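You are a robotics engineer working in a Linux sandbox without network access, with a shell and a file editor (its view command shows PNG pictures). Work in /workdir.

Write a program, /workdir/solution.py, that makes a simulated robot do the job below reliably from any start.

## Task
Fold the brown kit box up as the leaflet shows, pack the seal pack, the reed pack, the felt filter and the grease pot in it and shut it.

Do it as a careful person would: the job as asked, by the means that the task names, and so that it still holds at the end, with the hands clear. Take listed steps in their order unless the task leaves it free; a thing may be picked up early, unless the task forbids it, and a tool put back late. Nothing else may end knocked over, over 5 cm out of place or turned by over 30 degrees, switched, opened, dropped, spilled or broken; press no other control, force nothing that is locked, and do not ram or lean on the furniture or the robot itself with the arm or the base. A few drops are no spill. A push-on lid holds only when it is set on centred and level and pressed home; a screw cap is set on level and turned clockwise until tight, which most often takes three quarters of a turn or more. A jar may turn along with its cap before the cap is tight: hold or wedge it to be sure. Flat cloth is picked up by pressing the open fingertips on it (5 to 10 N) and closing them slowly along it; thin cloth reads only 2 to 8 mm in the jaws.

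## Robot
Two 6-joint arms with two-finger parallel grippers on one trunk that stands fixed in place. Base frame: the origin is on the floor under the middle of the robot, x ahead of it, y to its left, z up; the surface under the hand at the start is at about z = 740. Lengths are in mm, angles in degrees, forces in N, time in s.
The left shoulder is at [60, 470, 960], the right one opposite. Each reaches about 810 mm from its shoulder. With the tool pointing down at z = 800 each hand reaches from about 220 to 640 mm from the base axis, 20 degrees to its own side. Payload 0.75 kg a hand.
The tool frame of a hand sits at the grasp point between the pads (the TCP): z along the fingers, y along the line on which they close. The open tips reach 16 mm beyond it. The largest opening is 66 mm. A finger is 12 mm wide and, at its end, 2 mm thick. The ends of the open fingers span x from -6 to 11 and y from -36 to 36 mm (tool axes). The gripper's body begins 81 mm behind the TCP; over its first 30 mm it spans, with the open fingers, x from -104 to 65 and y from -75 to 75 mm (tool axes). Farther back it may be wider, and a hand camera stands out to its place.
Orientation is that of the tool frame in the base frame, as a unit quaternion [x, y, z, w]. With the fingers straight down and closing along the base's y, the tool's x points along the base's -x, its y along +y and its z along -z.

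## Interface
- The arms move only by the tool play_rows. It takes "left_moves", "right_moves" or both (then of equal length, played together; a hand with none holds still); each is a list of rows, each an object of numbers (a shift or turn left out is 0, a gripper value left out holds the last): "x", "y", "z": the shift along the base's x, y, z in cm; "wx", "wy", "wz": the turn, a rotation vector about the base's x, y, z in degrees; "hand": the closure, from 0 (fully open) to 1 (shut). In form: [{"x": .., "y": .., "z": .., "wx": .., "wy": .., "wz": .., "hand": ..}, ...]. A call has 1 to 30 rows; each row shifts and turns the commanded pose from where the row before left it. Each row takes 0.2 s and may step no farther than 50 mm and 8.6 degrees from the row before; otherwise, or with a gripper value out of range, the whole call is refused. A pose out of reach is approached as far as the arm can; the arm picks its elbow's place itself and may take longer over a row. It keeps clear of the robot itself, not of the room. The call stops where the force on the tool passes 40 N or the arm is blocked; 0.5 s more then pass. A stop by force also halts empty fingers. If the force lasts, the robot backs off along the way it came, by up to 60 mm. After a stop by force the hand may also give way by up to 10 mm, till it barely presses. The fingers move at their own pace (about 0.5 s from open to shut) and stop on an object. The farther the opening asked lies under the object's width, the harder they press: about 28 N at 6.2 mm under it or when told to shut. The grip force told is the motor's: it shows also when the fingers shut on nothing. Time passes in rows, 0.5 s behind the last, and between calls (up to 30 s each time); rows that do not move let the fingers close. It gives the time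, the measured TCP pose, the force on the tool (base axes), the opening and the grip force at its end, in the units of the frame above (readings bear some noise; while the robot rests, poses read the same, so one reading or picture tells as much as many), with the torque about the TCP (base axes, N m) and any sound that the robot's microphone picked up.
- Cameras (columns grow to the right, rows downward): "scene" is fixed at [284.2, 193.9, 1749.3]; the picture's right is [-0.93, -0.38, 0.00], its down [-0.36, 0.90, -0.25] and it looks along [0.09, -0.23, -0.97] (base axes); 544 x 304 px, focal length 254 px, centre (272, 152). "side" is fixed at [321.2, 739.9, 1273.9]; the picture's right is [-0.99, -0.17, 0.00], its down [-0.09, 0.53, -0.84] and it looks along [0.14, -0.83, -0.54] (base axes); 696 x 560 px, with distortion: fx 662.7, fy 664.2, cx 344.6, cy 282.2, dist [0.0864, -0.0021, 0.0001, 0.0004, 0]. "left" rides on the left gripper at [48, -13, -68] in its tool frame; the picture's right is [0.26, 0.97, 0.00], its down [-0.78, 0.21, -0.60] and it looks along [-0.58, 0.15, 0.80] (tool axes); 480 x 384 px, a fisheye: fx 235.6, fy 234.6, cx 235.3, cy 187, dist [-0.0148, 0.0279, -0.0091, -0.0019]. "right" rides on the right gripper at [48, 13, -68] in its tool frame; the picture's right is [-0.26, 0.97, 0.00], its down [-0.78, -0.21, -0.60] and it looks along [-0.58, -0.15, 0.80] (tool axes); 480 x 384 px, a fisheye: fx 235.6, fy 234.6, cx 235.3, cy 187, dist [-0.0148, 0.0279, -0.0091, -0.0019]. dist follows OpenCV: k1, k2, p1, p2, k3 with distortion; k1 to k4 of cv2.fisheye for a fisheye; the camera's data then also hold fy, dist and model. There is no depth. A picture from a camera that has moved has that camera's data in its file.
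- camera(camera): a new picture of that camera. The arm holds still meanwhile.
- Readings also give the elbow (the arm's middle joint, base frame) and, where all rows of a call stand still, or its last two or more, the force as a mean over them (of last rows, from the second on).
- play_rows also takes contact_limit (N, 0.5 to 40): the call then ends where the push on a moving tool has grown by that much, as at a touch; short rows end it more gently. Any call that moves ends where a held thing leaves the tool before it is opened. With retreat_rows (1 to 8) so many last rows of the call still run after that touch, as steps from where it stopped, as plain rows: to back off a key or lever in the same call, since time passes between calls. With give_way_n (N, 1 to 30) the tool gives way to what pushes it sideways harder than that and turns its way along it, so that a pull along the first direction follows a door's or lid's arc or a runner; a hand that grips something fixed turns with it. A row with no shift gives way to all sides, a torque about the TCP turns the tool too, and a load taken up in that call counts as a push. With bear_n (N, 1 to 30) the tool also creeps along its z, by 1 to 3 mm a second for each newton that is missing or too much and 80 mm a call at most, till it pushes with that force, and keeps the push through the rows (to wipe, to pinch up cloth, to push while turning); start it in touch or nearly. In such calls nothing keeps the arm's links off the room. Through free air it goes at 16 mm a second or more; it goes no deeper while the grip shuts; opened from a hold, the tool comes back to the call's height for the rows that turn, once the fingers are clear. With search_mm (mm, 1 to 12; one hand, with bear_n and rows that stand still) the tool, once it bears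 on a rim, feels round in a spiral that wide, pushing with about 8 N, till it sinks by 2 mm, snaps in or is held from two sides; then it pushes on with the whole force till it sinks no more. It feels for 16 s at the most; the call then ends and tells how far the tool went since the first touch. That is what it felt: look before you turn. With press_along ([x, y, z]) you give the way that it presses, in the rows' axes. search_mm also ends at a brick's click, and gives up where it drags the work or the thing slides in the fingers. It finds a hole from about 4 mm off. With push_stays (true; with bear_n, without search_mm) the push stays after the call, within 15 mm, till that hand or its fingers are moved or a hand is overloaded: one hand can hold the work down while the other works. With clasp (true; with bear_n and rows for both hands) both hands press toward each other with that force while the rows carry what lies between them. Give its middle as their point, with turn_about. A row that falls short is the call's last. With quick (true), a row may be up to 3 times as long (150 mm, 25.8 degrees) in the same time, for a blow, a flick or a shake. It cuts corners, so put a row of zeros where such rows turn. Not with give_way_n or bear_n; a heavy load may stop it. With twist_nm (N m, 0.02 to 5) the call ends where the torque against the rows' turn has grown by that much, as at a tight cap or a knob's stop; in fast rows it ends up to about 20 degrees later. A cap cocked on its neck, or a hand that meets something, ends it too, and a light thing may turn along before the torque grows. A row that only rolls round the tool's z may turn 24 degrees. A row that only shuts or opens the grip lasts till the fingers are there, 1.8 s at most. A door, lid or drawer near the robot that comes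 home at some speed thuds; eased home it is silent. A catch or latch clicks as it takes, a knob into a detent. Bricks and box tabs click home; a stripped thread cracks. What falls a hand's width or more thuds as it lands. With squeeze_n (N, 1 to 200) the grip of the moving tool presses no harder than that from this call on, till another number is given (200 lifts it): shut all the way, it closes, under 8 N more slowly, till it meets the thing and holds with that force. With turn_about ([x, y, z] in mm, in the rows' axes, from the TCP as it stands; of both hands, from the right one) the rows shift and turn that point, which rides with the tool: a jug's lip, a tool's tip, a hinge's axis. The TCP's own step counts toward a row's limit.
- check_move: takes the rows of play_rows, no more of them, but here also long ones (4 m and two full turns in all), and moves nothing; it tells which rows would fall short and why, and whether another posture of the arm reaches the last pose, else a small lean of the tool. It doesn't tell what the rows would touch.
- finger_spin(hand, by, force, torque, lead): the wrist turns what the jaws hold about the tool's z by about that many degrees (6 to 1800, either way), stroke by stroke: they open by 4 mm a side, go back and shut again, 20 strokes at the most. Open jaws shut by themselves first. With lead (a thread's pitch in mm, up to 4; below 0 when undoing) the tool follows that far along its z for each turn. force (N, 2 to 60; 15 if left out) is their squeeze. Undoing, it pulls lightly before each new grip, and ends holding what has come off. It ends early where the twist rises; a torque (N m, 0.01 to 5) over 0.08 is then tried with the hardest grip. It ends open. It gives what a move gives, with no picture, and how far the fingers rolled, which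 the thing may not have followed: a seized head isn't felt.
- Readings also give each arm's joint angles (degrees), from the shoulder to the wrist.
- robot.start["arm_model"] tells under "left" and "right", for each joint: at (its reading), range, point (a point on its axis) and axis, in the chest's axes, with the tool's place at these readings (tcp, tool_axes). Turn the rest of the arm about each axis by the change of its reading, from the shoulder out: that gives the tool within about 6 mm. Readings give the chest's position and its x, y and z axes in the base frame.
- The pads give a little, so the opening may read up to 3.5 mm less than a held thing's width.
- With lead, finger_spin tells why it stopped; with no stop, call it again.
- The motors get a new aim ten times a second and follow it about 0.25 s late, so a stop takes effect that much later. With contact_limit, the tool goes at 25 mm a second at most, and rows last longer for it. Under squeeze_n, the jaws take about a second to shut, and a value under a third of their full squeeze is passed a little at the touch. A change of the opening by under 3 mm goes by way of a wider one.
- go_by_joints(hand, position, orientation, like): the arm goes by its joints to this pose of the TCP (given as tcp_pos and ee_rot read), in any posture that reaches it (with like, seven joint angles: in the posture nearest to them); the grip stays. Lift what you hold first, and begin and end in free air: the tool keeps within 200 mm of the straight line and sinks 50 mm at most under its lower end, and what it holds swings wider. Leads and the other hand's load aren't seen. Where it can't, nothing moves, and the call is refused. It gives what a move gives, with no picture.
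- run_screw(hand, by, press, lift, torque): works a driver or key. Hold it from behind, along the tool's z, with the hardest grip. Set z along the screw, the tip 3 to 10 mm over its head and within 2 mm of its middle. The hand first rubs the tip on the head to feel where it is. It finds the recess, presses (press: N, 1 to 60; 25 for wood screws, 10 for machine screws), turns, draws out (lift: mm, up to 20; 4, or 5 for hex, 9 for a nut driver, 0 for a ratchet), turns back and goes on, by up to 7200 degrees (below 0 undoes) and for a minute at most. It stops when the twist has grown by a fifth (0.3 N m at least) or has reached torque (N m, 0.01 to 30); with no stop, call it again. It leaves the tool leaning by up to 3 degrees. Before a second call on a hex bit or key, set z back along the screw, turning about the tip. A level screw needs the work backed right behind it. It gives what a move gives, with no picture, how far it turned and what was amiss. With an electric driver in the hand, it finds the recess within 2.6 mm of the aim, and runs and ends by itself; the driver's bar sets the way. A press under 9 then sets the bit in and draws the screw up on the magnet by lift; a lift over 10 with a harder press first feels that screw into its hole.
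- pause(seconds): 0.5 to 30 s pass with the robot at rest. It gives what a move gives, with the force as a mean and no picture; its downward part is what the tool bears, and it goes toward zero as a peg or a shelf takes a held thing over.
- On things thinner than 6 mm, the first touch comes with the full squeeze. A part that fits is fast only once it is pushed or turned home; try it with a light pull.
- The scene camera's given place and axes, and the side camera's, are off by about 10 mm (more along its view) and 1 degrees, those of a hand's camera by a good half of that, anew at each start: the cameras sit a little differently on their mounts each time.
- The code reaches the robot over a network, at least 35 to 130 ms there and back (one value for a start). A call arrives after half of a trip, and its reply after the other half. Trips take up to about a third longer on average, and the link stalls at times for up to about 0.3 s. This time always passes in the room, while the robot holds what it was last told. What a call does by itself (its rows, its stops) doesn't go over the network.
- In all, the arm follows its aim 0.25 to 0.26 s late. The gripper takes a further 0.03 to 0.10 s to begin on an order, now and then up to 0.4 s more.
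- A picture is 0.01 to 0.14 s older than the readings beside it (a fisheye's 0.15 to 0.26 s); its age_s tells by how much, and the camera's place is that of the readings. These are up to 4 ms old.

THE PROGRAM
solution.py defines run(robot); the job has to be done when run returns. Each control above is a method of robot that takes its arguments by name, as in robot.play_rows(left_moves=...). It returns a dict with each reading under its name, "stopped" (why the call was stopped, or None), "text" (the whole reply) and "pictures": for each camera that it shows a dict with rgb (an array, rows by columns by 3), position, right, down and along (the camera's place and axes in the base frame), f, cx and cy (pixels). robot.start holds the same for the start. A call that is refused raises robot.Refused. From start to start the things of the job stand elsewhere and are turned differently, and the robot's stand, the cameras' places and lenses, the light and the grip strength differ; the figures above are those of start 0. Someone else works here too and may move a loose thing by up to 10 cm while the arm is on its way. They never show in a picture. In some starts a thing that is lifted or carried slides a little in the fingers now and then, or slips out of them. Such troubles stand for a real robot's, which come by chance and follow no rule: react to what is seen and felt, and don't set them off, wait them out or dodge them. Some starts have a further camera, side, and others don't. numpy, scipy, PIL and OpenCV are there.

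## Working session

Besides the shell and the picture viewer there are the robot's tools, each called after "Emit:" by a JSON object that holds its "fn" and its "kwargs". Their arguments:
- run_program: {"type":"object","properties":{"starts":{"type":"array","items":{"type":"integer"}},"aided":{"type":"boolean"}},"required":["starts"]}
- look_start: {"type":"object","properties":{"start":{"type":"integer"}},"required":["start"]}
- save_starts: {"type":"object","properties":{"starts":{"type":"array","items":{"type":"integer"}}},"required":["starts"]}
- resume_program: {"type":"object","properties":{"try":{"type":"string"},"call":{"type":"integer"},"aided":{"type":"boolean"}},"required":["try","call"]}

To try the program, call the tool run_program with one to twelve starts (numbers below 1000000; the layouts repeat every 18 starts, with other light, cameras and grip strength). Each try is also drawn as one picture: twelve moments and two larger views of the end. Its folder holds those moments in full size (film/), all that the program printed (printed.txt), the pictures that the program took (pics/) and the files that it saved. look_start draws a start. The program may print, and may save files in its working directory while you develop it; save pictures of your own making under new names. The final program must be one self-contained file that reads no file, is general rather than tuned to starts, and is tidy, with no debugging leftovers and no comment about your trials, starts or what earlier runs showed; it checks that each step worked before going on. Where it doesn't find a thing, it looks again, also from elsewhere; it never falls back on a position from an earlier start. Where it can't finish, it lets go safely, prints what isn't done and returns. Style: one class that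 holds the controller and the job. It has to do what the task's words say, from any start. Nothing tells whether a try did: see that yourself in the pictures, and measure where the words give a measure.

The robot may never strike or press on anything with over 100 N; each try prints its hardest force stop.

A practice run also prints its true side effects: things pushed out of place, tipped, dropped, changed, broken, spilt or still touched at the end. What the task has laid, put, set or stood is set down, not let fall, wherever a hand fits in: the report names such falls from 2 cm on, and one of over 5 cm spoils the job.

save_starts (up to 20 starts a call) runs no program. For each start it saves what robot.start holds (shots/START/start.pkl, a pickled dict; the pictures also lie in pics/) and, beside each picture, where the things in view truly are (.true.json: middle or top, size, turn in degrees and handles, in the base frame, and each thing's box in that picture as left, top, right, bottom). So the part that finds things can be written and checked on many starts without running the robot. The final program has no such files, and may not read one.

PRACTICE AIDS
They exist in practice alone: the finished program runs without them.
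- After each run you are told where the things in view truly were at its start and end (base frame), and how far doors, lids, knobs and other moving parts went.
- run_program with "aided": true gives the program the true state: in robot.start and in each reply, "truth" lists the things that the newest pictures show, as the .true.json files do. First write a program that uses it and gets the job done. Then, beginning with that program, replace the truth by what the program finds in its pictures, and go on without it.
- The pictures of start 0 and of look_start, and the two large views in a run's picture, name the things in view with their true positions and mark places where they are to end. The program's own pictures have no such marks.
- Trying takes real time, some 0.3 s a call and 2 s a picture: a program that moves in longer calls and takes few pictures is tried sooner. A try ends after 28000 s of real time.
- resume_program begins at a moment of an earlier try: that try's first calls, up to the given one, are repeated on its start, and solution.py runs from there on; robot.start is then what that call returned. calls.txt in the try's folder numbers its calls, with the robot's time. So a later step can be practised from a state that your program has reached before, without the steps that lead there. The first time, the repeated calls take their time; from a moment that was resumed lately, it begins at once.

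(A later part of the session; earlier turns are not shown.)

```bash
cd /workdir; ls; wc -l kit.py; sed -n 1,330p kit.py
```

```text
L
S
__pycache__
dev
kin.py
kit.py
lib.py
mk.py
old
pics
runs
shots
solution.py
start0
tmp
1263 kit.py
"""Fold the kit box, pack four things in it and shut it.

The hand cameras and the joint readings are first calibrated on the flat blank. Each fold is then made by one hand
while the other holds the box, is overbent and held against the card's spring-back, and is checked by fitting a model
of the box to new pictures. Lengths are in mm, angles in degrees and forces in N.
"""
import re
from collections import namedtuple
from functools import lru_cache, partial
from itertools import product
from types import SimpleNamespace

import cv2
import numpy as np
from scipy.ndimage import map_coordinates
from scipy.optimize import least_squares
from scipy.spatial.transform import Rotation

# ---------------------------------------------------------------- the arms
BENCH = 740.0
U, V, UP = np.eye(3)
HANDS = {"left": 1, "right": -1}
SHOULDER = {hand: np.array([60.0, 470.0 * s, 960.0]) for hand, s in HANDS.items()}
UPPER_ARM, FOREARM, HAND = np.array([60.0, 0.0, 300.0]), 300.0, 199.8
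TIP = np.array([2.0, 0.0, 16.0])                    # middle of the fingertips, tool frame
OPEN = 66.0
FLARE = 22.0  # slope of a finger's back
JOINT_MIN = np.array([-175, -104, 15, -175, -105, -175])
JOINT_MAX = np.array([175, 70, 178, 175, 126, 175])
GIVE = np.array([0.29, 0.158, 0.175, 0.95, 0.33, 0.27])  # degrees per N m
SAG = np.array([0, 0.2, 0.13, 0.4, 0.2, 0])  # the same under the arm's own weight
DRAG = np.array([0.1, 0.38, 0.5, 0.17, 0.2, 0.2])  # degrees by which friction holds a joint back
DRAG_PER_LOAD = np.array([0, 0.11, 0, 0, 0, 0])
STAND = np.array([(210.0, y, z) for y in range(-600, 601, 15) for z in (790, 815, 840)])  # front of the arms' base plate

Pose = namedtuple("Pose", "tip axes gap push", defaults=[np.zeros(3)])


def sin(degrees):
    return np.sin(np.radians(degrees))


def cos(degrees):
    return np.cos(np.radians(degrees))


def unit(vector):
    return np.asarray(vector, float) / np.linalg.norm(vector)


def about_z(degrees):
    c, s = cos(degrees), sin(degrees)
    return np.array([[c, -s, 0], [s, c, 0], [0, 0, 1]])


def about_y(degrees):
    c, s = cos(degrees), sin(degrees)
    return np.array([[c, 0, s], [0, 1, 0], [-s, 0, c]])


def turned(vector):
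    return Rotation.from_rotvec(vector, degrees=True).as_matrix()


def turn_between(start, end):
    return Rotation.from_matrix(end @ start.T).as_rotvec(degrees=True)


def leaning(u, v):
    """Direction of fingers that point down, and by these angles along the first and the second axis."""
    return np.array([np.tan(np.radians(u)), np.tan(np.radians(v)), -1.0])


def bench_pose(point, fingers, camera, gap):
    """The tips are at `point` over the bench, the fingers point along `fingers`, the camera stands out towards `camera`."""
    z = unit(fingers)
    y = unit(np.cross(z, camera))
    return Pose(point + BENCH * UP, np.array([np.cross(y, z), y, z]).T, gap)


def home_pose(hand):
    return bench_pose([340, 470 * HANDS[hand], 220], leaning(0, 0), -U, OPEN)


def forward(hand, q):
    """TCP, tool axes, elbow and wrist at the joint angles q."""
    upper = about_z(q[0]) @ about_y(q[1])
    fore = upper @ about_y(q[2])
    elbow = SHOULDER[hand] + upper @ UPPER_ARM
    wrist = elbow + FOREARM * fore[:, 2]
    axes = fore @ about_z(q[3]) @ about_y(q[4]) @ about_z(q[5])
    return wrist + HAND * axes[:, 2], axes, elbow, wrist


def inverse(hand, pose):
    """Joint angles for a pose; a pose out of reach gives an elbow below its range."""
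    wrist = pose.tip - pose.axes @ (TIP + HAND * UP) - SHOULDER[hand]
    upper, bend = np.linalg.norm(UPPER_ARM), np.arctan2(UPPER_ARM[0], UPPER_ARM[2])
    elbow = np.arccos(np.clip((wrist @ wrist - upper**2 - FOREARM**2) / (2 * upper * FOREARM), -1, 1))
    lean = np.arctan2(np.hypot(*wrist[:2]), wrist[2])
    lean -= np.arctan2(FOREARM * np.sin(elbow), upper + FOREARM * np.cos(elbow))
    q = np.degrees([np.arctan2(wrist[1], wrist[0]), lean - bend, elbow + bend])
    m = (about_z(q[0]) @ about_y(q[1] + q[2])).T @ pose.axes
    rest = [np.arctan2(m[1, 2], m[0, 2]), np.arccos(np.clip(m[2, 2], -1, 1)), np.arctan2(m[2, 1], -m[2, 0])]
    return np.r_[q, np.degrees(rest)]


def within_reach(hand, pose, reach=592.0):
    """The pose, leaning about its tips towards the shoulder as far as it has to."""
    for _ in range(45):
        shaft = -pose.axes @ (TIP + HAND * UP)
        if np.linalg.norm(pose.tip + shaft - SHOULDER[hand]) < reach and inverse(hand, pose)[1] < 65:
            break
        pose = pose._replace(axes=turned(unit(np.cross(shaft, SHOULDER[hand] - pose.tip))) @ pose.axes)
    return pose


def pose_at(hand, q, gap=0.0):
    tcp, axes = forward(hand, q)[:2]
    return Pose(tcp + axes @ TIP, axes, gap)


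def spare(q):
    """Degrees that the joints have to spare; a nearly straight wrist counts as a limit."""
    return min(np.min(q - JOINT_MIN) - 4, np.min(JOINT_MAX - q) - 4, q[4] - 18)


def with_wrist_set(hand, tip, q):
    """Joint angles that bring the tips to a point while the wrist's joints stay as in q."""
    limits = np.minimum(JOINT_MIN + 5, q - 0.01)[:3], np.maximum(JOINT_MAX - 5, q + 0.01)[:3]
    return np.r_[least_squares(lambda arm: pose_at(hand, np.r_[arm, q[3:]]).tip - tip, q[:3], bounds=limits).x, q[3:]]


def moments(hand, q, push):
    """Moments about the joints (N m): of the arm's own weight, and of a force at the fingertips."""
    tcp, tool, elbow, wrist = forward(hand, q)
    shoulder, fore = SHOULDER[hand], about_z(q[0]) @ about_y(q[1] + q[2])
    axes = np.array([UP, fore[:, 1], fore[:, 1], fore[:, 2], (fore @ about_z(q[3]))[:, 1], tool[:, 2]])
    joints = np.array([shoulder, shoulder, elbow, wrist, wrist, wrist])
    weight = np.zeros(6)
    for mass, centre, n in ((0.79, shoulder + 0.68 * (elbow - shoulder), 2), (0.74, elbow + 0.62 * (wrist - elbow), 4),
                            (0.12, wrist + 45 * tool[:, 2], 5), (0.62, wrist + tool @ [-12, 0, 115], 6)):
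        lever = centre - joints[:n]
        weight[:n] += mass * 9.81e-3 * (lever[:, 0] * axes[:n, 1] - lever[:, 1] * axes[:n, 0])
    return weight, np.cross(axes, tcp + tool @ TIP - joints) @ push / 1000


def raised(pose, height, **changes):
    return pose._replace(tip=pose.tip + height * UP, **changes)


def clearance(pose, points):
    """How far the nearest of these points stays from the fingers, the rail and the cameras of a hand."""
    x, y, z = ((points - pose.tip) @ pose.axes + TIP).T
    back, side = TIP[2] - z, np.abs(y) - pose.gap / 2
    parts = ([np.abs(x - 2) - np.minimum(6 + 0.37 * back, 28), -side, side - np.minimum(2 + 0.41 * back, 23), -back],
             [np.abs(x) - 28, np.abs(y) - 75, z + 72], [x - 65, -x, np.abs(y) - 24, z + 65], [-104 - x, x, np.abs(y) - 24, z + 90])
    return min(np.max(part, axis=0).min() for part in parts)


# ---------------------------------------------------------------- the box
# Box frame: the origin is on the bench under the middle of the base, u runs across the box away from the robot,
# v towards the lid. A panel is given as it lies in the flat blank; its angle is 0 flat and 90 in the shut box.
CARD, TAB = 3.0, 2.5
Panel = namedtuple("Panel", "parent hinge out outline")


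def blank():
    def strip(half, near, far, far_half=None):
        return [(-half, near), (half, near), (far_half or half, far), (-(far_half or half), far)]

    inner = [(89.5, -141.2), (86, -193.5), (65, -193.5), (65, -196), (35, -196), (35, -193.5)]
    inner += [(-u, v) for u, v in inner[::-1]]
    panels = {
        "base": (None, (0, 0), (0, 1), strip(91.5, -81.5, 81.5)),
        "front wall": ("base", (0, -81.5), (0, -1), strip(91.5, -81.5, -134.6)),
        "wall top": ("front wall", (0, -134.6), (0, -1), strip(89.5, -134.6, -141.2)),
        "inner wall": ("wall top", (0, -141.2), (0, -1), inner),
        "back wall": ("base", (0, 81.5), (0, 1), strip(91.5, 81.5, 134.7)),
        "lid": ("back wall", (0, 134.7), (0, 1), strip(87, 134.7, 287.7)),
        "flap": ("lid", (0, 287.7), (0, 1), strip(82, 287.7, 333, 70)),
    }
    ear = [(93.5, 78.2), (143, 78.2), (143, 118), (133.5, 138.2), (93.5, 138.2)]
    wing = [(87, 281), (87, 140), (105, 149), (120, 167), (132, 190), (132, 264)]
    side = [(91.5, -78.2), (91.5, 78.2), (144.5, 78.2), (144.5, -78.2)]
    for name, s in SIDES.items():
        panels[f"{name} side"] = ("base", (91.5 * s, 0), (s, 0), np.multiply(side, (s, 1)))
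        panels[f"{name} wing"] = ("lid", (87 * s, 0), (s, 0), np.multiply(wing, (s, 1)))
        for end, t in ENDS.items():
            panels[f"{name} {end} ear"] = (f"{name} side", (0, 78.2 * t), (0, t), np.multiply(ear, (s, t)))
    return {name: Panel(parent, np.array([*hinge, CARD / 2]), np.array([*out, 0.0]), np.array(outline, float))
            for name, (parent, hinge, out, outline) in panels.items()}


SIDES, ENDS = {"far": 1, "near": -1}, {"front": -1, "back": 1}
PANELS = blank()


def width(name):
    """From a panel's crease to the middle of its free edge."""
    panel = PANELS[name]
    return np.max((panel.outline - panel.hinge[:2]) @ panel.out[:2]) - (TAB if name == "inner wall" else 0)


def folded(name, angles):
    """Turn and shift that take a panel from the flat blank to its place at these crease angles."""
    panel = PANELS[name]
    if panel.parent is None:
        return np.eye(3), np.zeros(3)
    turn, shift = folded(panel.parent, angles)
    fold = turned(np.cross(panel.out, UP) * angles.get(name, 0.0))
    return turn @ fold, shift + turn @ (panel.hinge - fold @ panel.hinge)


def on_panel(name, angles, out, along=0.0, off=0.0):
    """The point `out` from a panel's crease, at `along` in the crease's direction, `off` its outer face."""
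    panel = PANELS[name]
    turn, shift = folded(name, angles)
    return turn @ (panel.hinge + out * panel.out + along * np.abs(panel.out[[1, 0, 2]]) - (off + CARD / 2) * UP) + shift


def rim(outline):
    """Points round a panel on both its faces, and beside each a second one a little farther round."""
    points = []
    for a, b in zip(outline, np.roll(outline, -1, axis=0)):
        for p in np.linspace(a, b, 1 + int(np.linalg.norm(b - a) / 6), endpoint=False):
            points.append([[[*(p + ahead * unit(b - a)), z] for ahead in (0, 1)] for z in (0, CARD)])
    return np.array(points)


RIMS = {name: rim(panel.outline) for name, panel in PANELS.items()}
RIM_ENDS = np.cumsum([len(points) for points in RIMS.values()])[:-1]


@lru_cache(64)
def box_shape(angles):
    frames = {name: folded(name, dict(angles)) for name in RIMS}
    return np.concatenate([RIMS[name] @ turn.T + shift for name, (turn, shift) in frames.items()])


# ---------------------------------------------------------------- the things to pack
Thing = namedtuple("Thing", "colour length width height slot")
THINGS = {"seal pack": Thing("blue", 58, 54, 20, (28, -26)), "reed pack": Thing("green", 62, 34, 18, (-40, -26)),
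          "felt filter": Thing("white", 41.5, 41.5, 20, (-40, 40)), "grease pot": Thing("red", 37.5, 37.5, 21, (20, 40))}


def is_round(thing):
    return thing.length == thing.width


def thing_points(thing, place, floor=0.0):
    """Points round the foot and the top of a thing at (x, y, yaw)."""
    ring = np.c_[cos(np.arange(0, 360, 15)), sin(np.arange(0, 360, 15)), np.zeros(24)]
    if not is_round(thing):
        ring /= np.abs(ring).max(axis=1, keepdims=True)
    foot = ring * [thing.length / 2, thing.width / 2, 0] @ about_z(place[2]).T + [*place[:2], BENCH + floor]
    return np.concatenate([foot, foot + thing.height * UP])


# ---------------------------------------------------------------- pictures
BENCH_TINT = np.array([-0.42, -0.23])  # logarithms of red and of blue over green
BENCH_GRID = np.stack([*np.mgrid[220:820:2, -700:700:2], np.full((300, 700), BENCH)], -1)


def colours(rgb):
    """Masks of the colours on the bench, with the camera's cast taken out."""
    smooth = cv2.GaussianBlur(rgb.astype(np.float32), (0, 0), 0.8) + 4
    tint = np.log(smooth[..., [0, 2]] / smooth[..., [1]])
    bench = (np.linalg.norm(tint - BENCH_TINT, axis=2) < 0.2) & (smooth[..., 1] > 40)
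    level = smooth.max(axis=2) / (np.median(smooth[bench, 1]) if bench.sum() > 500 else 100)
    if bench.sum() > 500:
        tint -= np.median(tint[bench], axis=0) - BENCH_TINT
    red, blue, lit = tint[..., 0], tint[..., 1], level > 0.3
    return {"bench": lit & (red < -0.22) & (red > -0.62) & (blue < -0.08) & (blue > -0.4),
            "card": lit & (red > 0.04) & (red < 0.55) & (blue < -0.15) & (red - blue > 0.3),
            "white": (level > 1.0) & (np.abs(red) < 0.2) & (np.abs(blue) < 0.15),
            "blue": lit & (blue > 0.2) & (red < -0.15),
            "green": lit & (red + blue < -0.92) & (blue < -0.3) & (red < -0.4),
            "red": lit & (red > 0.55) & (blue > -0.35),
            "warmth": smooth[..., 0] - 0.6 * smooth[..., 1]}


def project(view, points):
    """Pixels of points in the base frame."""
    lens, (x, y, z) = view.lens, np.moveaxis((points - view.place) @ view.axes, -1, 0)
    if lens.get("model") == "fisheye":
        radius = np.hypot(x, y) + 1e-9
        angle = np.minimum(np.arctan2(radius, z), 1.6)
        gain = angle * np.polyval([*lens["dist"][::-1], 1], angle**2) / radius
    else:
        k1, k2, _, _, k3 = lens.get("dist", np.zeros(5))
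        z = np.maximum(z, 10)
        gain = np.polyval([k3, k2, k1, 1], np.minimum((x * x + y * y) / z**2, 1.5)) / z
    return np.stack([lens["f"] * gain * x + lens["cx"], lens.get("fy", lens["f"]) * gain * y + lens["cy"]], -1) - 0.5


def cover(view, polygons):
    """Mask of what these polygons of pixels cover."""
    mask = np.zeros(view.card.shape, np.uint8)
    for polygon in polygons:
        cv2.fillPoly(mask, [np.round(polygon * 16).astype(np.int32)], 1, shift=4)
    return mask.view(bool)


def sample(image, pixels):
    return map_coordinates(image.astype(np.float32), [pixels[..., 1], pixels[..., 0]], order=1)


def box_cover(view, points):
    pixels = project(view, points[:, :, 0])
    return cover(view, np.split(pixels[:, 0], RIM_ENDS) + np.split(pixels[:, 1], RIM_ENDS))


def box_edges(view, points, radius):
    """The rim points that stand against the bench, and where the picture has that edge, within `radius` pixels."""
    mask, pixels = box_cover(view, points), project(view, points)
    normal = (pixels[:, 0, 1] - pixels[:, 0, 0]) @ [[0, 1], [-1, 0]]
    normal /= np.linalg.norm(normal, axis=1, keepdims=True) + 1e-9
    index, normal = np.tile(np.arange(len(points)), 2), np.concatenate([normal, -normal])
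    face = np.argmax(np.einsum("nfk,nk->nf", pixels[index, :, 0], normal), axis=1)
    at = pixels[index, face, 0]
    outer = np.all([sample(mask, at + d * normal) < 0.3 for d in (1.6, 3, 5)], axis=0)
    outer &= sample(mask, at - 4 * normal) > 0.7
    index, face, normal, at = index[outer], face[outer], normal[outer], at[outer]
    steps = np.arange(-radius - 5, radius + 5.1, 0.5)
    card, bench, warmth = (sample(image, at[:, None] + normal[:, None] * steps[:, None])
                           for image in (view.card, view.bench, view.warmth))
    k, fall = np.arange(10, len(steps) - 10), np.roll(warmth, 2, axis=1) - np.roll(warmth, -2, axis=1)
    strength = np.maximum(card[:, k - 5], card[:, k - 9]) * np.minimum(bench[:, k + 7], bench[:, k + 10]) * fall[:, k]
    strength *= np.exp(-(steps[k] / radius) ** 2 / 2)
```

```bash
cd /workdir; sed -n 330,760p kit.py
```

```text
    strength *= np.exp(-(steps[k] / radius) ** 2 / 2)
    near = k[np.argmax(strength, axis=1), None] + np.arange(-4, 5)
    weight = np.take_along_axis(fall, near, axis=1)
    weight = np.maximum(weight - 0.4 * weight.max(axis=1, keepdims=True), 1e-6)
    found, target = strength.max(axis=1) > 6, at + normal * np.average(steps[near], 1, weight)[:, None]
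    return index[found], face[found], normal[found], target[found]


def edge_misses(view, points, edges):
    index, face, normal, target = edges
    return np.sum((project(view, points[index, face, 0]) - target) * normal, axis=1)


def climb(score, start, steps, rounds):
    """Change one number at a time while the score grows, in steps that halve from round to round."""
    best, top = np.array(start, float), score(np.array(start, float))
    for size in 0.5 ** np.arange(rounds):
        moved = True
        while moved:
            moved = False
            for step in np.concatenate([np.diag(steps), -np.diag(steps)]) * size:
                while (value := score(best + step)) > top:
                    best, top, moved = best + step, value, True
    return best, top


def softened(misses, scale):
    """Misses whose squares grow only slowly beyond `scale`."""
    return np.sign(misses) * scale * np.sqrt(np.log1p((misses / scale) ** 2))


def filled(view, mask):
    """The patches of a mask together with the labels and print inside them."""
    mask = cv2.morphologyEx(mask.astype(np.uint8), cv2.MORPH_CLOSE, np.ones((3, 3)))
    patches = cv2.findContours(mask, cv2.RETR_LIST, cv2.CHAIN_APPROX_SIMPLE)[0]
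    return cover(view, [cv2.convexHull(patch)[:, 0] for patch in patches]) & ~(view.bench | view.card)


def thing_evidence(view, thing):
    """How much each pixel speaks for belonging to a thing: 1 for its own colour, -1 for bench and card."""
    patches = {colour: filled(view, getattr(view, colour)) for colour in ("blue", "green", "red")}
    coloured = np.any(list(patches.values()), axis=0)
    own = patches[thing.colour] if thing.colour in patches else filled(view, view.white & ~coloured) & ~coloured
    return np.select([own, view.bench | view.card, coloured, view.white], [1, -1, -0.5, 0.4], 0)


def thing_cover(view, thing, place, floor=0.0):
    return cover(view, [cv2.convexHull(project(view, thing_points(thing, place, floor)).astype(np.float32))[:, 0]])


def spot(view, thing):
    """The places where a picture shows this thing, each with a figure for how well it shows there."""
    evidence, found = thing_evidence(view, thing), []
    plan = sample(evidence == 1, project(view, BENCH_GRID + thing.height * UP)) > 0.5
    _, _, sizes, middles = cv2.connectedComponentsWithStats(plan.astype(np.uint8))
    for column, row in middles[(sizes[:, 4] > 60) & (sizes[:, 4] < 1800)].astype(int):
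        fits = [climb(lambda place: evidence[thing_cover(view, thing, place)].sum(), [*BENCH_GRID[row, column, :2], yaw],
                      [8, 8, 16], 5) for yaw in ([0] if is_round(thing) else [0, 45, 90, 135])]
        place, match = max(fits, key=lambda fit: fit[1])
        inside = thing_cover(view, thing, place)
        distance = cv2.distanceTransform((~inside).astype(np.uint8), cv2.DIST_L2, 3)
        around = evidence[(distance > 1.5) & (distance < 2.5 + np.sqrt(inside.sum()) / 8)]
        if match > max(80, 0.6 * inside.sum()) and np.mean(around == 1) < 0.15 and np.mean(around == -1) > 0.35:
            found.append((match * (match / inside.sum() * np.mean(around == -1)) ** 4, place))
    return found


# ---------------------------------------------------------------- the job
# Where each hand looks at the blank from: x, y towards its own side, height, lean ahead and inward, roll.
SURVEY = [(440, 170, 150, 10, 12, -150), (400, 200, 110, 0, 0, -70), (380, 230, 200, 0, 0, 0), (430, 180, 100, -15, 45, 0),
          (370, 60, 120, -5, 12, 10), (440, 150, 70, 0, 10, 40), (330, 40, 130, 0, 20, 90), (430, -70, 130, 12, 33, 90),
          (520, 90, 110, 0, 33, 85)]
# Where a hand looks for a thing from: x, y, lean ahead.
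LOOKOUTS = [(x, y, lean) for x, lean in ((310, 0), (440, 14), (560, 30)) for y in (-450, -270, -90, 90, 270, 450)]

# Where the box is to stand: x, y towards the lid's side, and how far the lid is turned away from the robot.
FOR_SIDE = {"far": (420, -55, 0), "near": (445, -50, 0)}
FOR_FRONT, FOR_LID, FOR_PACKING = (436, -52, 0), (430, -65, 0), (375, 0, 90)

# Heights through which a fingertip takes the edge of a flat panel; it starts slowly so as not to slip off.
RISE = np.cumsum(np.r_[0, [0.3] * 10, 0.6, 1, 1.5, 2, 2.5, [3] * 20])


class Setback(Exception):
    """A step did not go as it should."""


class KitBoxJob:
    def __init__(self, robot):
        self.robot, self.reading = robot, robot.start
        self.arms = {hand: SimpleNamespace(offset=np.zeros(6)) for hand in HANDS}
        for hand in HANDS:
            self.adopt(hand)
        self.mounts = {}
        for camera, picture in robot.start["pictures"].items():
            origin, axes = forward(camera, self.joints(camera))[:2] if camera in HANDS else (np.zeros(3), np.eye(3))
            self.mounts[camera] = SimpleNamespace(
                place=axes.T @ (picture["position"] - origin), error=np.zeros(6),
                axes=axes.T @ np.array([picture["right"], picture["down"], picture["along"]]).T)
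        self.lid_side, self.place = 1, np.array([440.0, 0, 0])  # 1: at yaw 0 the lid is towards the left arm
        self.angles, self.latched = dict.fromkeys(list(PANELS)[1:], 0.0), False
        self.places, self.heard, self.carrying = {}, "", None

    # ------------------------------------------------------------ the job
    def steps(self):
        return [("find the flat box", self.calibrate), ("make room on the bench", self.make_room),
                ("fold up one side", self.fold_side), ("fold up the other side", self.fold_side),
                *[(f"turn in the {side} front ear", partial(self.fold_ear, "front", side)) for side in SIDES],
                ("roll the front wall in", self.fold_front),
                *[(f"turn in the {side} back ear", partial(self.fold_ear, "back", side)) for side in SIDES],
                *[(f"fold the {side} wing", partial(self.fold_wing, side)) for side in SIDES],
                ("fold the flap", self.fold_flap), ("raise the back wall", self.fold_back),
                *[(f"pack the {name}", partial(self.pack, name)) for name in THINGS],
                ("check the packing", self.check_packing), ("shut the lid", self.shut)]

    def run(self):
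        steps = self.steps()
        while steps and self.attempt(*steps[0]):
            steps.pop(0)
        self.attempt("take the hands away", self.home)
        print("Not done: " + ", ".join(what for what, _ in steps) if steps else "The box is folded, packed and shut.")

    def attempt(self, what, step):
        for _ in range(7):
            try:
                step()
                return True
            except (Setback, self.robot.Refused) as trouble:
                print(f"Trying to {what}: {trouble}")
                self.recover()
        return False

    def recover(self):
        """Put down what is carried, let go of the card and see how the box now stands."""
        for action in (self.put_back, self.let_go, self.look_at_box):
            try:
                action()
            except (Setback, self.robot.Refused) as trouble:
                print(f"While letting go: {trouble}")

    def let_go(self):
        for hand in HANDS:
            now = self.aimed(hand)
            if now.tip[2] < BENCH + 150:
                now = Pose(now.tip, now.axes, 35 if 0.5 < self.measured(hand).gap < 25 else now.gap)
                self.go(hand, now, now, now, now._replace(tip=now.tip - 30 * now.axes[:, 2]), squeeze_n=200)

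    # ------------------------------------------------------------ moving the arms
    def joints(self, hand):
        q = np.array(self.reading[f"{hand}_joint angles"])[[0, 1, 3, 4, 5, 6]]
        return q * [-1, 1, 1, -1, 1, -1] if hand == "left" else q

    def measured(self, hand):
        return pose_at(hand, self.joints(hand) + self.arms[hand].offset, self.reading[f"{hand}_opening"])

    def aimed(self, hand):
        arm = self.arms[hand]
        return pose_at(hand, arm.aim + arm.offset, arm.gap)._replace(push=arm.push)

    def adopt(self, hand):
        """Take the measured pose as the aim, as the robot does at the start and after a stop."""
        arm, q = self.arms[hand], self.joints(hand)
        arm.aim, arm.drift, arm.gap, arm.push = q, np.zeros(6), self.reading[f"{hand}_opening"], np.zeros(3)
        arm.command = self.resting_command(hand)

    def resting_command(self, hand):
        self.arms[hand].anchored = False
        q = self.joints(hand)
        return (*forward(hand, q - SAG * moments(hand, q, np.zeros(3))[0])[:2], self.reading[f"{hand}_opening"])

    def command(self, hand, aim, gap, push):
        """The TCP, axes and opening to ask for so that the joints get to `aim` against their sag and friction."""
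        arm, (weight, effort) = self.arms[hand], moments(hand, aim, push)
        arm.drift = np.clip(arm.drift + (aim - arm.aim) / 0.15, -1, 1)
        arm.aim, arm.gap, arm.push = aim, gap, push
        drag = arm.drift * (DRAG + DRAG_PER_LOAD * np.abs(effort - weight))
        return (*forward(hand, aim + GIVE * effort - SAG * weight + drag)[:2], gap)

    def leeway(self, hand, pose):
        return spare(inverse(hand, pose) - self.arms[hand].offset)

    def rows(self, commands):
        """The rows from the hands' last commands to these, as many as their limits call for."""
        steps = {hand: np.r_[(tcp - self.arms[hand].command[0]) / 10, turn_between(self.arms[hand].command[1], axes)]
                 for hand, (tcp, axes, _) in commands.items()}
        count = 1 + int(max(max(np.linalg.norm(s[:3]) / 4.5, np.linalg.norm(s[3:]) / 8.4) for s in steps.values()))
        rows = {}
        for hand, (tcp, axes, gap) in commands.items():
            arm, row = self.arms[hand], dict(zip(("x", "y", "z", "wx", "wy", "wz"), (steps[hand] / count).tolist()))
            if abs(gap - arm.command[2]) > 3.2 or gap == 0 != arm.command[2]:
                row["hand"] = float(np.clip(1 - gap / OPEN, 0, 1))
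            arm.command = tcp, axes, gap if "hand" in row else arm.command[2]
            rows[f"{hand}_moves"] = row
        return [rows] * count

    def play(self, tracks, **options):
        """Play a list of (joint angles, gap, push) for each hand."""
        for hand, track in tracks.items():
            if any(np.any(q < JOINT_MIN + 2) or np.any(q > JOINT_MAX - 2) for q, _, _ in track):
                raise Setback(f"the {hand} arm cannot reach")
        plan = [{hand: self.command(hand, *step) for hand, step in zip(tracks, steps)} for steps in zip(*tracks.values())]
        while plan:
            idle = {hand: arm.command for hand, arm in self.arms.items()}
            rows, left = [], []
            while plan and len(rows) < 27:
                new = self.rows(plan[0])
                rows, left, plan = rows + new, left + [plan] * len(new), plan[1:]
            self.reading = self.robot.play_rows(**{key: [row[key] for row in rows] for key in rows[0]}, **options)
            self.heard += self.reading["text"]
            stopped = self.reading["stopped"]
            if stopped and "left the tool" in stopped and not self.carrying:
                # card that folds between the fingers is taken for a thing that slips out of them
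                row = re.search(r"row (\d+)", self.reading["text"])
                plan = [{**idle, **commands} for commands in left[min(int(row[1]), len(left) - 1) if row else -1]]
                for hand, arm in self.arms.items():
                    arm.command = self.resting_command(hand)
            elif stopped or "out of reach" in self.reading["text"]:
                for hand in HANDS:
                    self.adopt(hand)
                raise Setback(f"a move was stopped: {stopped}")

    def move(self, paths, step=20.0, turn=6.0, **options):
        """Move hands in straight lines through their lists of poses, by at most `step` and `turn` a row."""
        last, tracks = {hand: self.aimed(hand) for hand in paths}, {hand: [] for hand in paths}
        for goals in zip(*paths.values()):
            legs = {hand: (goal.tip - last[hand].tip, turn_between(last[hand].axes, goal.axes))
                    for hand, goal in zip(paths, goals)}
            count = 1 + int(max(max(np.linalg.norm(d) / step, np.linalg.norm(w) / turn) for d, w in legs.values()))
            for (hand, (d, w)), goal in zip(legs.items(), goals):
                for t in np.arange(1, count + 1) / count:
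                    pose = Pose(last[hand].tip + t * d, turned(t * w) @ last[hand].axes, goal.gap)
                    push = last[hand].push + t * (goal.push - last[hand].push)
                    tracks[hand].append((inverse(hand, pose) - self.arms[hand].offset, goal.gap, push))
                last[hand] = goal
        self.play(tracks, **options)

    def go(self, hand, *poses, **options):
        self.move({hand: poses}, **options)

    def swing(self, goals):
        """Take hands through free air to new poses: the tips go straight, the wrists turn the way their joints allow."""
        tracks, ends = {}, {hand: inverse(hand, goal) - self.arms[hand].offset for hand, goal in goals.items()}
        count = 2 + int(max(max(np.linalg.norm(goals[hand].tip - self.aimed(hand).tip) / 30,
                                np.linalg.norm(ends[hand] - self.arms[hand].aim) / 4.5) for hand in goals))
        for hand, goal in goals.items():
            arm = self.arms[hand]
            way = list(zip(np.linspace(self.aimed(hand).tip, goal.tip, count + 1)[1:],
                           np.linspace(arm.aim, ends[hand], count + 1)[1:] + arm.offset))
            joints = [inverse(hand, Pose(tip, forward(hand, q)[1], 0)) for tip, q in way]
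            if min(spare(q - arm.offset) for q in joints) < -1:
                joints = [with_wrist_set(hand, tip, q) for tip, q in way]
            tracks[hand] = [(q - arm.offset, goal.gap, goal.push) for q in joints]
        self.play(tracks)

    def anchor(self, hand):
        """Give the robot the command anew as a whole pose, so that rows start from a known one."""
        tcp, axes, _ = self.arms[hand].command
        self.arms[hand].anchored = True
        self.reading = self.robot.go_by_joints(hand=hand, position=tcp.tolist(),
                                               orientation=Rotation.from_matrix(axes).as_quat().tolist())

    def wait(self, seconds):
        self.reading = self.robot.pause(seconds=seconds)

    def rise(self, hand, height=90):
        """Ease off any push, then go straight up."""
        now = self.aimed(hand)
        poses = [raised(now, 2 * (1 - t), push=now.push * t) for t in (0.66, 0.33, 0)] if now.push.any() else []
        for level in (min(height, 90), height):
            if now.tip[2] < BENCH + level - 5:
                now = within_reach(hand, Pose(np.r_[now.tip[:2], BENCH + level], now.axes, now.gap))
                poses.append(now)
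        if poses:
            self.go(hand, *poses)
        if not self.arms[hand].anchored:
            self.anchor(hand)

    def travel(self, hand, goal, height=90):
        """Go to a pose from above."""
        self.rise(hand, height)
        self.swing({hand: within_reach(hand, raised(goal, max(0, BENCH + height - goal.tip[2])))})
        if goal.tip[2] < BENCH + height:
            self.go(hand, goal)

    def home(self):
        for hand in HANDS:
            self.rise(hand, 220)
        self.swing({hand: home_pose(hand) for hand in HANDS})

    # ------------------------------------------------------------ places on the box
    @property
    def hand(self):
        """The hands at the two ends of the box."""
        return dict(zip(("back", "front"), list(HANDS)[::self.lid_side]))

    def frame(self, place=None):
        x, y, yaw = self.place if place is None else place
        return np.array([x, y, BENCH]), about_z(yaw) * [1, self.lid_side, 1]

    def local(self, point):
        origin, axes = self.frame()
        return (point - origin) @ axes

    def station(self, x, y, turn):
        return np.array([x, y * self.lid_side, -turn * self.lid_side], float)

    def pose(self, point, fingers, camera, gap=0.0, finger=None, push=(0, 0, 0), place=None):
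        """A pose from box coordinates: the tips' middle is at `point`, or else the tip that lies towards `finger`."""
        origin, axes = self.frame(place)
        tip, tool = bench_pose(origin * [1, 1, 0] + axes @ point, axes @ fingers, axes @ camera, gap)[:2]
        if finger is not None:
            tip = tip - tool[:, 1] * gap / 2 * np.sign(tool[:, 1] @ axes @ finger)
        return Pose(tip, tool, gap, axes @ push)

    def box_points(self, place=None, angles=None):
        origin, axes = self.frame(place)
        return box_shape(tuple({**self.angles, **(angles or {})}.items())) @ axes.T + origin

    # ------------------------------------------------------------ looking
    def view(self, camera):
        picture = self.robot.camera(camera=camera)["pictures"][camera]
        return self.seen(camera, picture, self.joints(camera) if camera in HANDS else None)

    def seen(self, camera, picture, joints):
        view = SimpleNamespace(camera=camera, lens=picture, joints=joints, **colours(picture["rgb"]))
        view.evidence = view.card.astype(np.int8) - (view.bench | view.white)
        return self.placed(view)

    def placed(self, view):
        """Give a view its camera's place and axes, by what is known of the errors of joints and mounts."""
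        mount, origin, axes = self.mounts[view.camera], np.zeros(3), np.eye(3)
        if view.joints is not None:
            origin, axes = forward(view.camera, view.joints + self.arms[view.camera].offset)[:2]
        view.place = origin + axes @ (mount.place + mount.axes @ mount.error[:3])
        view.axes = axes @ mount.axes @ turned(mount.error[3:])
        return view

    def box_match(self, views, place, angles=None):
        """Pixels of card less pixels of bench that the box would cover."""
        points = self.box_points(place, angles)
        return sum(float(view.evidence[box_cover(view, points)].sum()) for view in views)

    def box_shows(self, views):
        covered = sum(box_cover(view, self.box_points()).sum() for view in views)
        return self.box_match(views, self.place) > 0.45 * covered

    def find_blank(self, views):
        fits = []
        for self.lid_side in (1, -1):
            fits += [(*climb(partial(self.box_match, views), [440, y, 0], [32, 32, 12], 5), self.lid_side) for y in (-90, 90)]
        self.place, _, self.lid_side = max(fits, key=lambda fit: fit[1])
        return self.box_shows(views)

    def calibrate(self):
        self.home()
        self.wait(0.5)
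        views = [self.view(camera) for camera in ("scene", *HANDS)]
        from_above = self.find_blank(views[:1])
        views += self.survey()
        if from_above:
            self.check_unmoved()
        elif not self.find_blank(views):
            raise Setback("the flat box is not to be seen")
        self.fit_errors(views)
        for name in THINGS:
            self.note(name, views[1:])

    def survey(self):
        views, middle = [], np.clip(self.place[1] + 70 * self.lid_side, -150, 150)
        for hand, s in HANDS.items():
            for x, y, z, ahead, inward, camera in SURVEY:
                pose = bench_pose([x, s * y + middle * (1 if s * middle > 0 else 0.4), z], leaning(ahead, -s * inward),
                                  [-cos(camera), -s * sin(camera), 0], OPEN)
                self.swing({hand: within_reach(hand, pose)})
                self.wait(0.5)
                views.append(self.view(hand))
            self.home()
        return views

    def fit_errors(self, views):
        """Find the errors of the joints' readings and of the cameras' mounts from views of the flat blank."""
        def apply(x):
            for i, hand in enumerate(HANDS):
                self.arms[hand].offset, self.mounts[hand].error = x[12 * i:12 * i + 12].reshape(2, 6).copy()
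            self.mounts["scene"].error, self.place = x[24:30].copy(), x[30:].copy()
            for view in views:
                self.placed(view)

        usual = np.r_[[2, 0.5, 0.7, 4, 1.5, 4, 4, 4, 7, 0.5, 0.5, 0.5] * 2, 8, 8, 14, 0.8, 0.8, 0.8, 30, 30, 5]
        misses = self.fit_edges(views, apply, np.r_[np.zeros(30), self.place], usual, (40, 24, 12, 6, 3, 3))
        if len(misses) < 60 * len(views) or np.median(misses) > 0.6:
            raise Setback("the pictures of the flat box do not agree")

    def fit_edges(self, views, apply, start, usual, radii):
        """Adjust the numbers that `apply` sets till the box's outline lies on the edges in the pictures."""
        def misses(x):
            apply(x)
            points = self.box_points()
            return np.concatenate([edge_misses(view, points, found) for view, found in zip(views, edges)])

        best = start
        for radius in radii:
            apply(best)
            edges = [box_edges(view, self.box_points(), radius) for view in views]
            best = least_squares(lambda x: np.r_[softened(misses(x), radius / 4), 2.5 * (x - start) / usual], best,
                                 x_scale=usual, max_nfev=8).x
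        return np.abs(misses(best))

    def look_at_box(self, expected=None):
        """Stand back and find the box's place and creases; `expected` gives the angles that a fold was to leave."""
        for x, y, z in ((-45, 185, 220), (-10, 130, 280)):
            origin, axes = self.frame()
            middle = (origin + 40 * axes[:, 1]) * [1, 1, 0]
            for height in (90, z):
                for hand in sorted(HANDS, key=lambda hand: -self.aimed(hand).tip[2]):
                    self.rise(hand, min(height, self.box_points()[..., 2].max() - BENCH + 40))
            self.swing({hand: within_reach(hand, bench_pose(middle + [x, s * y, z], leaning(0, -8 * s), -U, 0))
                        for hand, s in HANDS.items()})
            self.wait(1.0)
            if self.track([self.view(camera) for camera in ("scene", *HANDS)], expected or {}):
                return
        raise Setback("the box is not to be seen")

    def track(self, views, expected):
        def apply(x):
            self.place, self.angles = x[:3].copy(), dict(zip(self.angles, x[3:]))

        def match(x):
            doubt = 4 * np.abs(x[3:] - after) + 50 * np.maximum(np.minimum(2 * after, 0) - x[3:], 0)
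            return self.box_match(views, x[:3], dict(zip(expected, x[3:]))) - doubt.sum()
```

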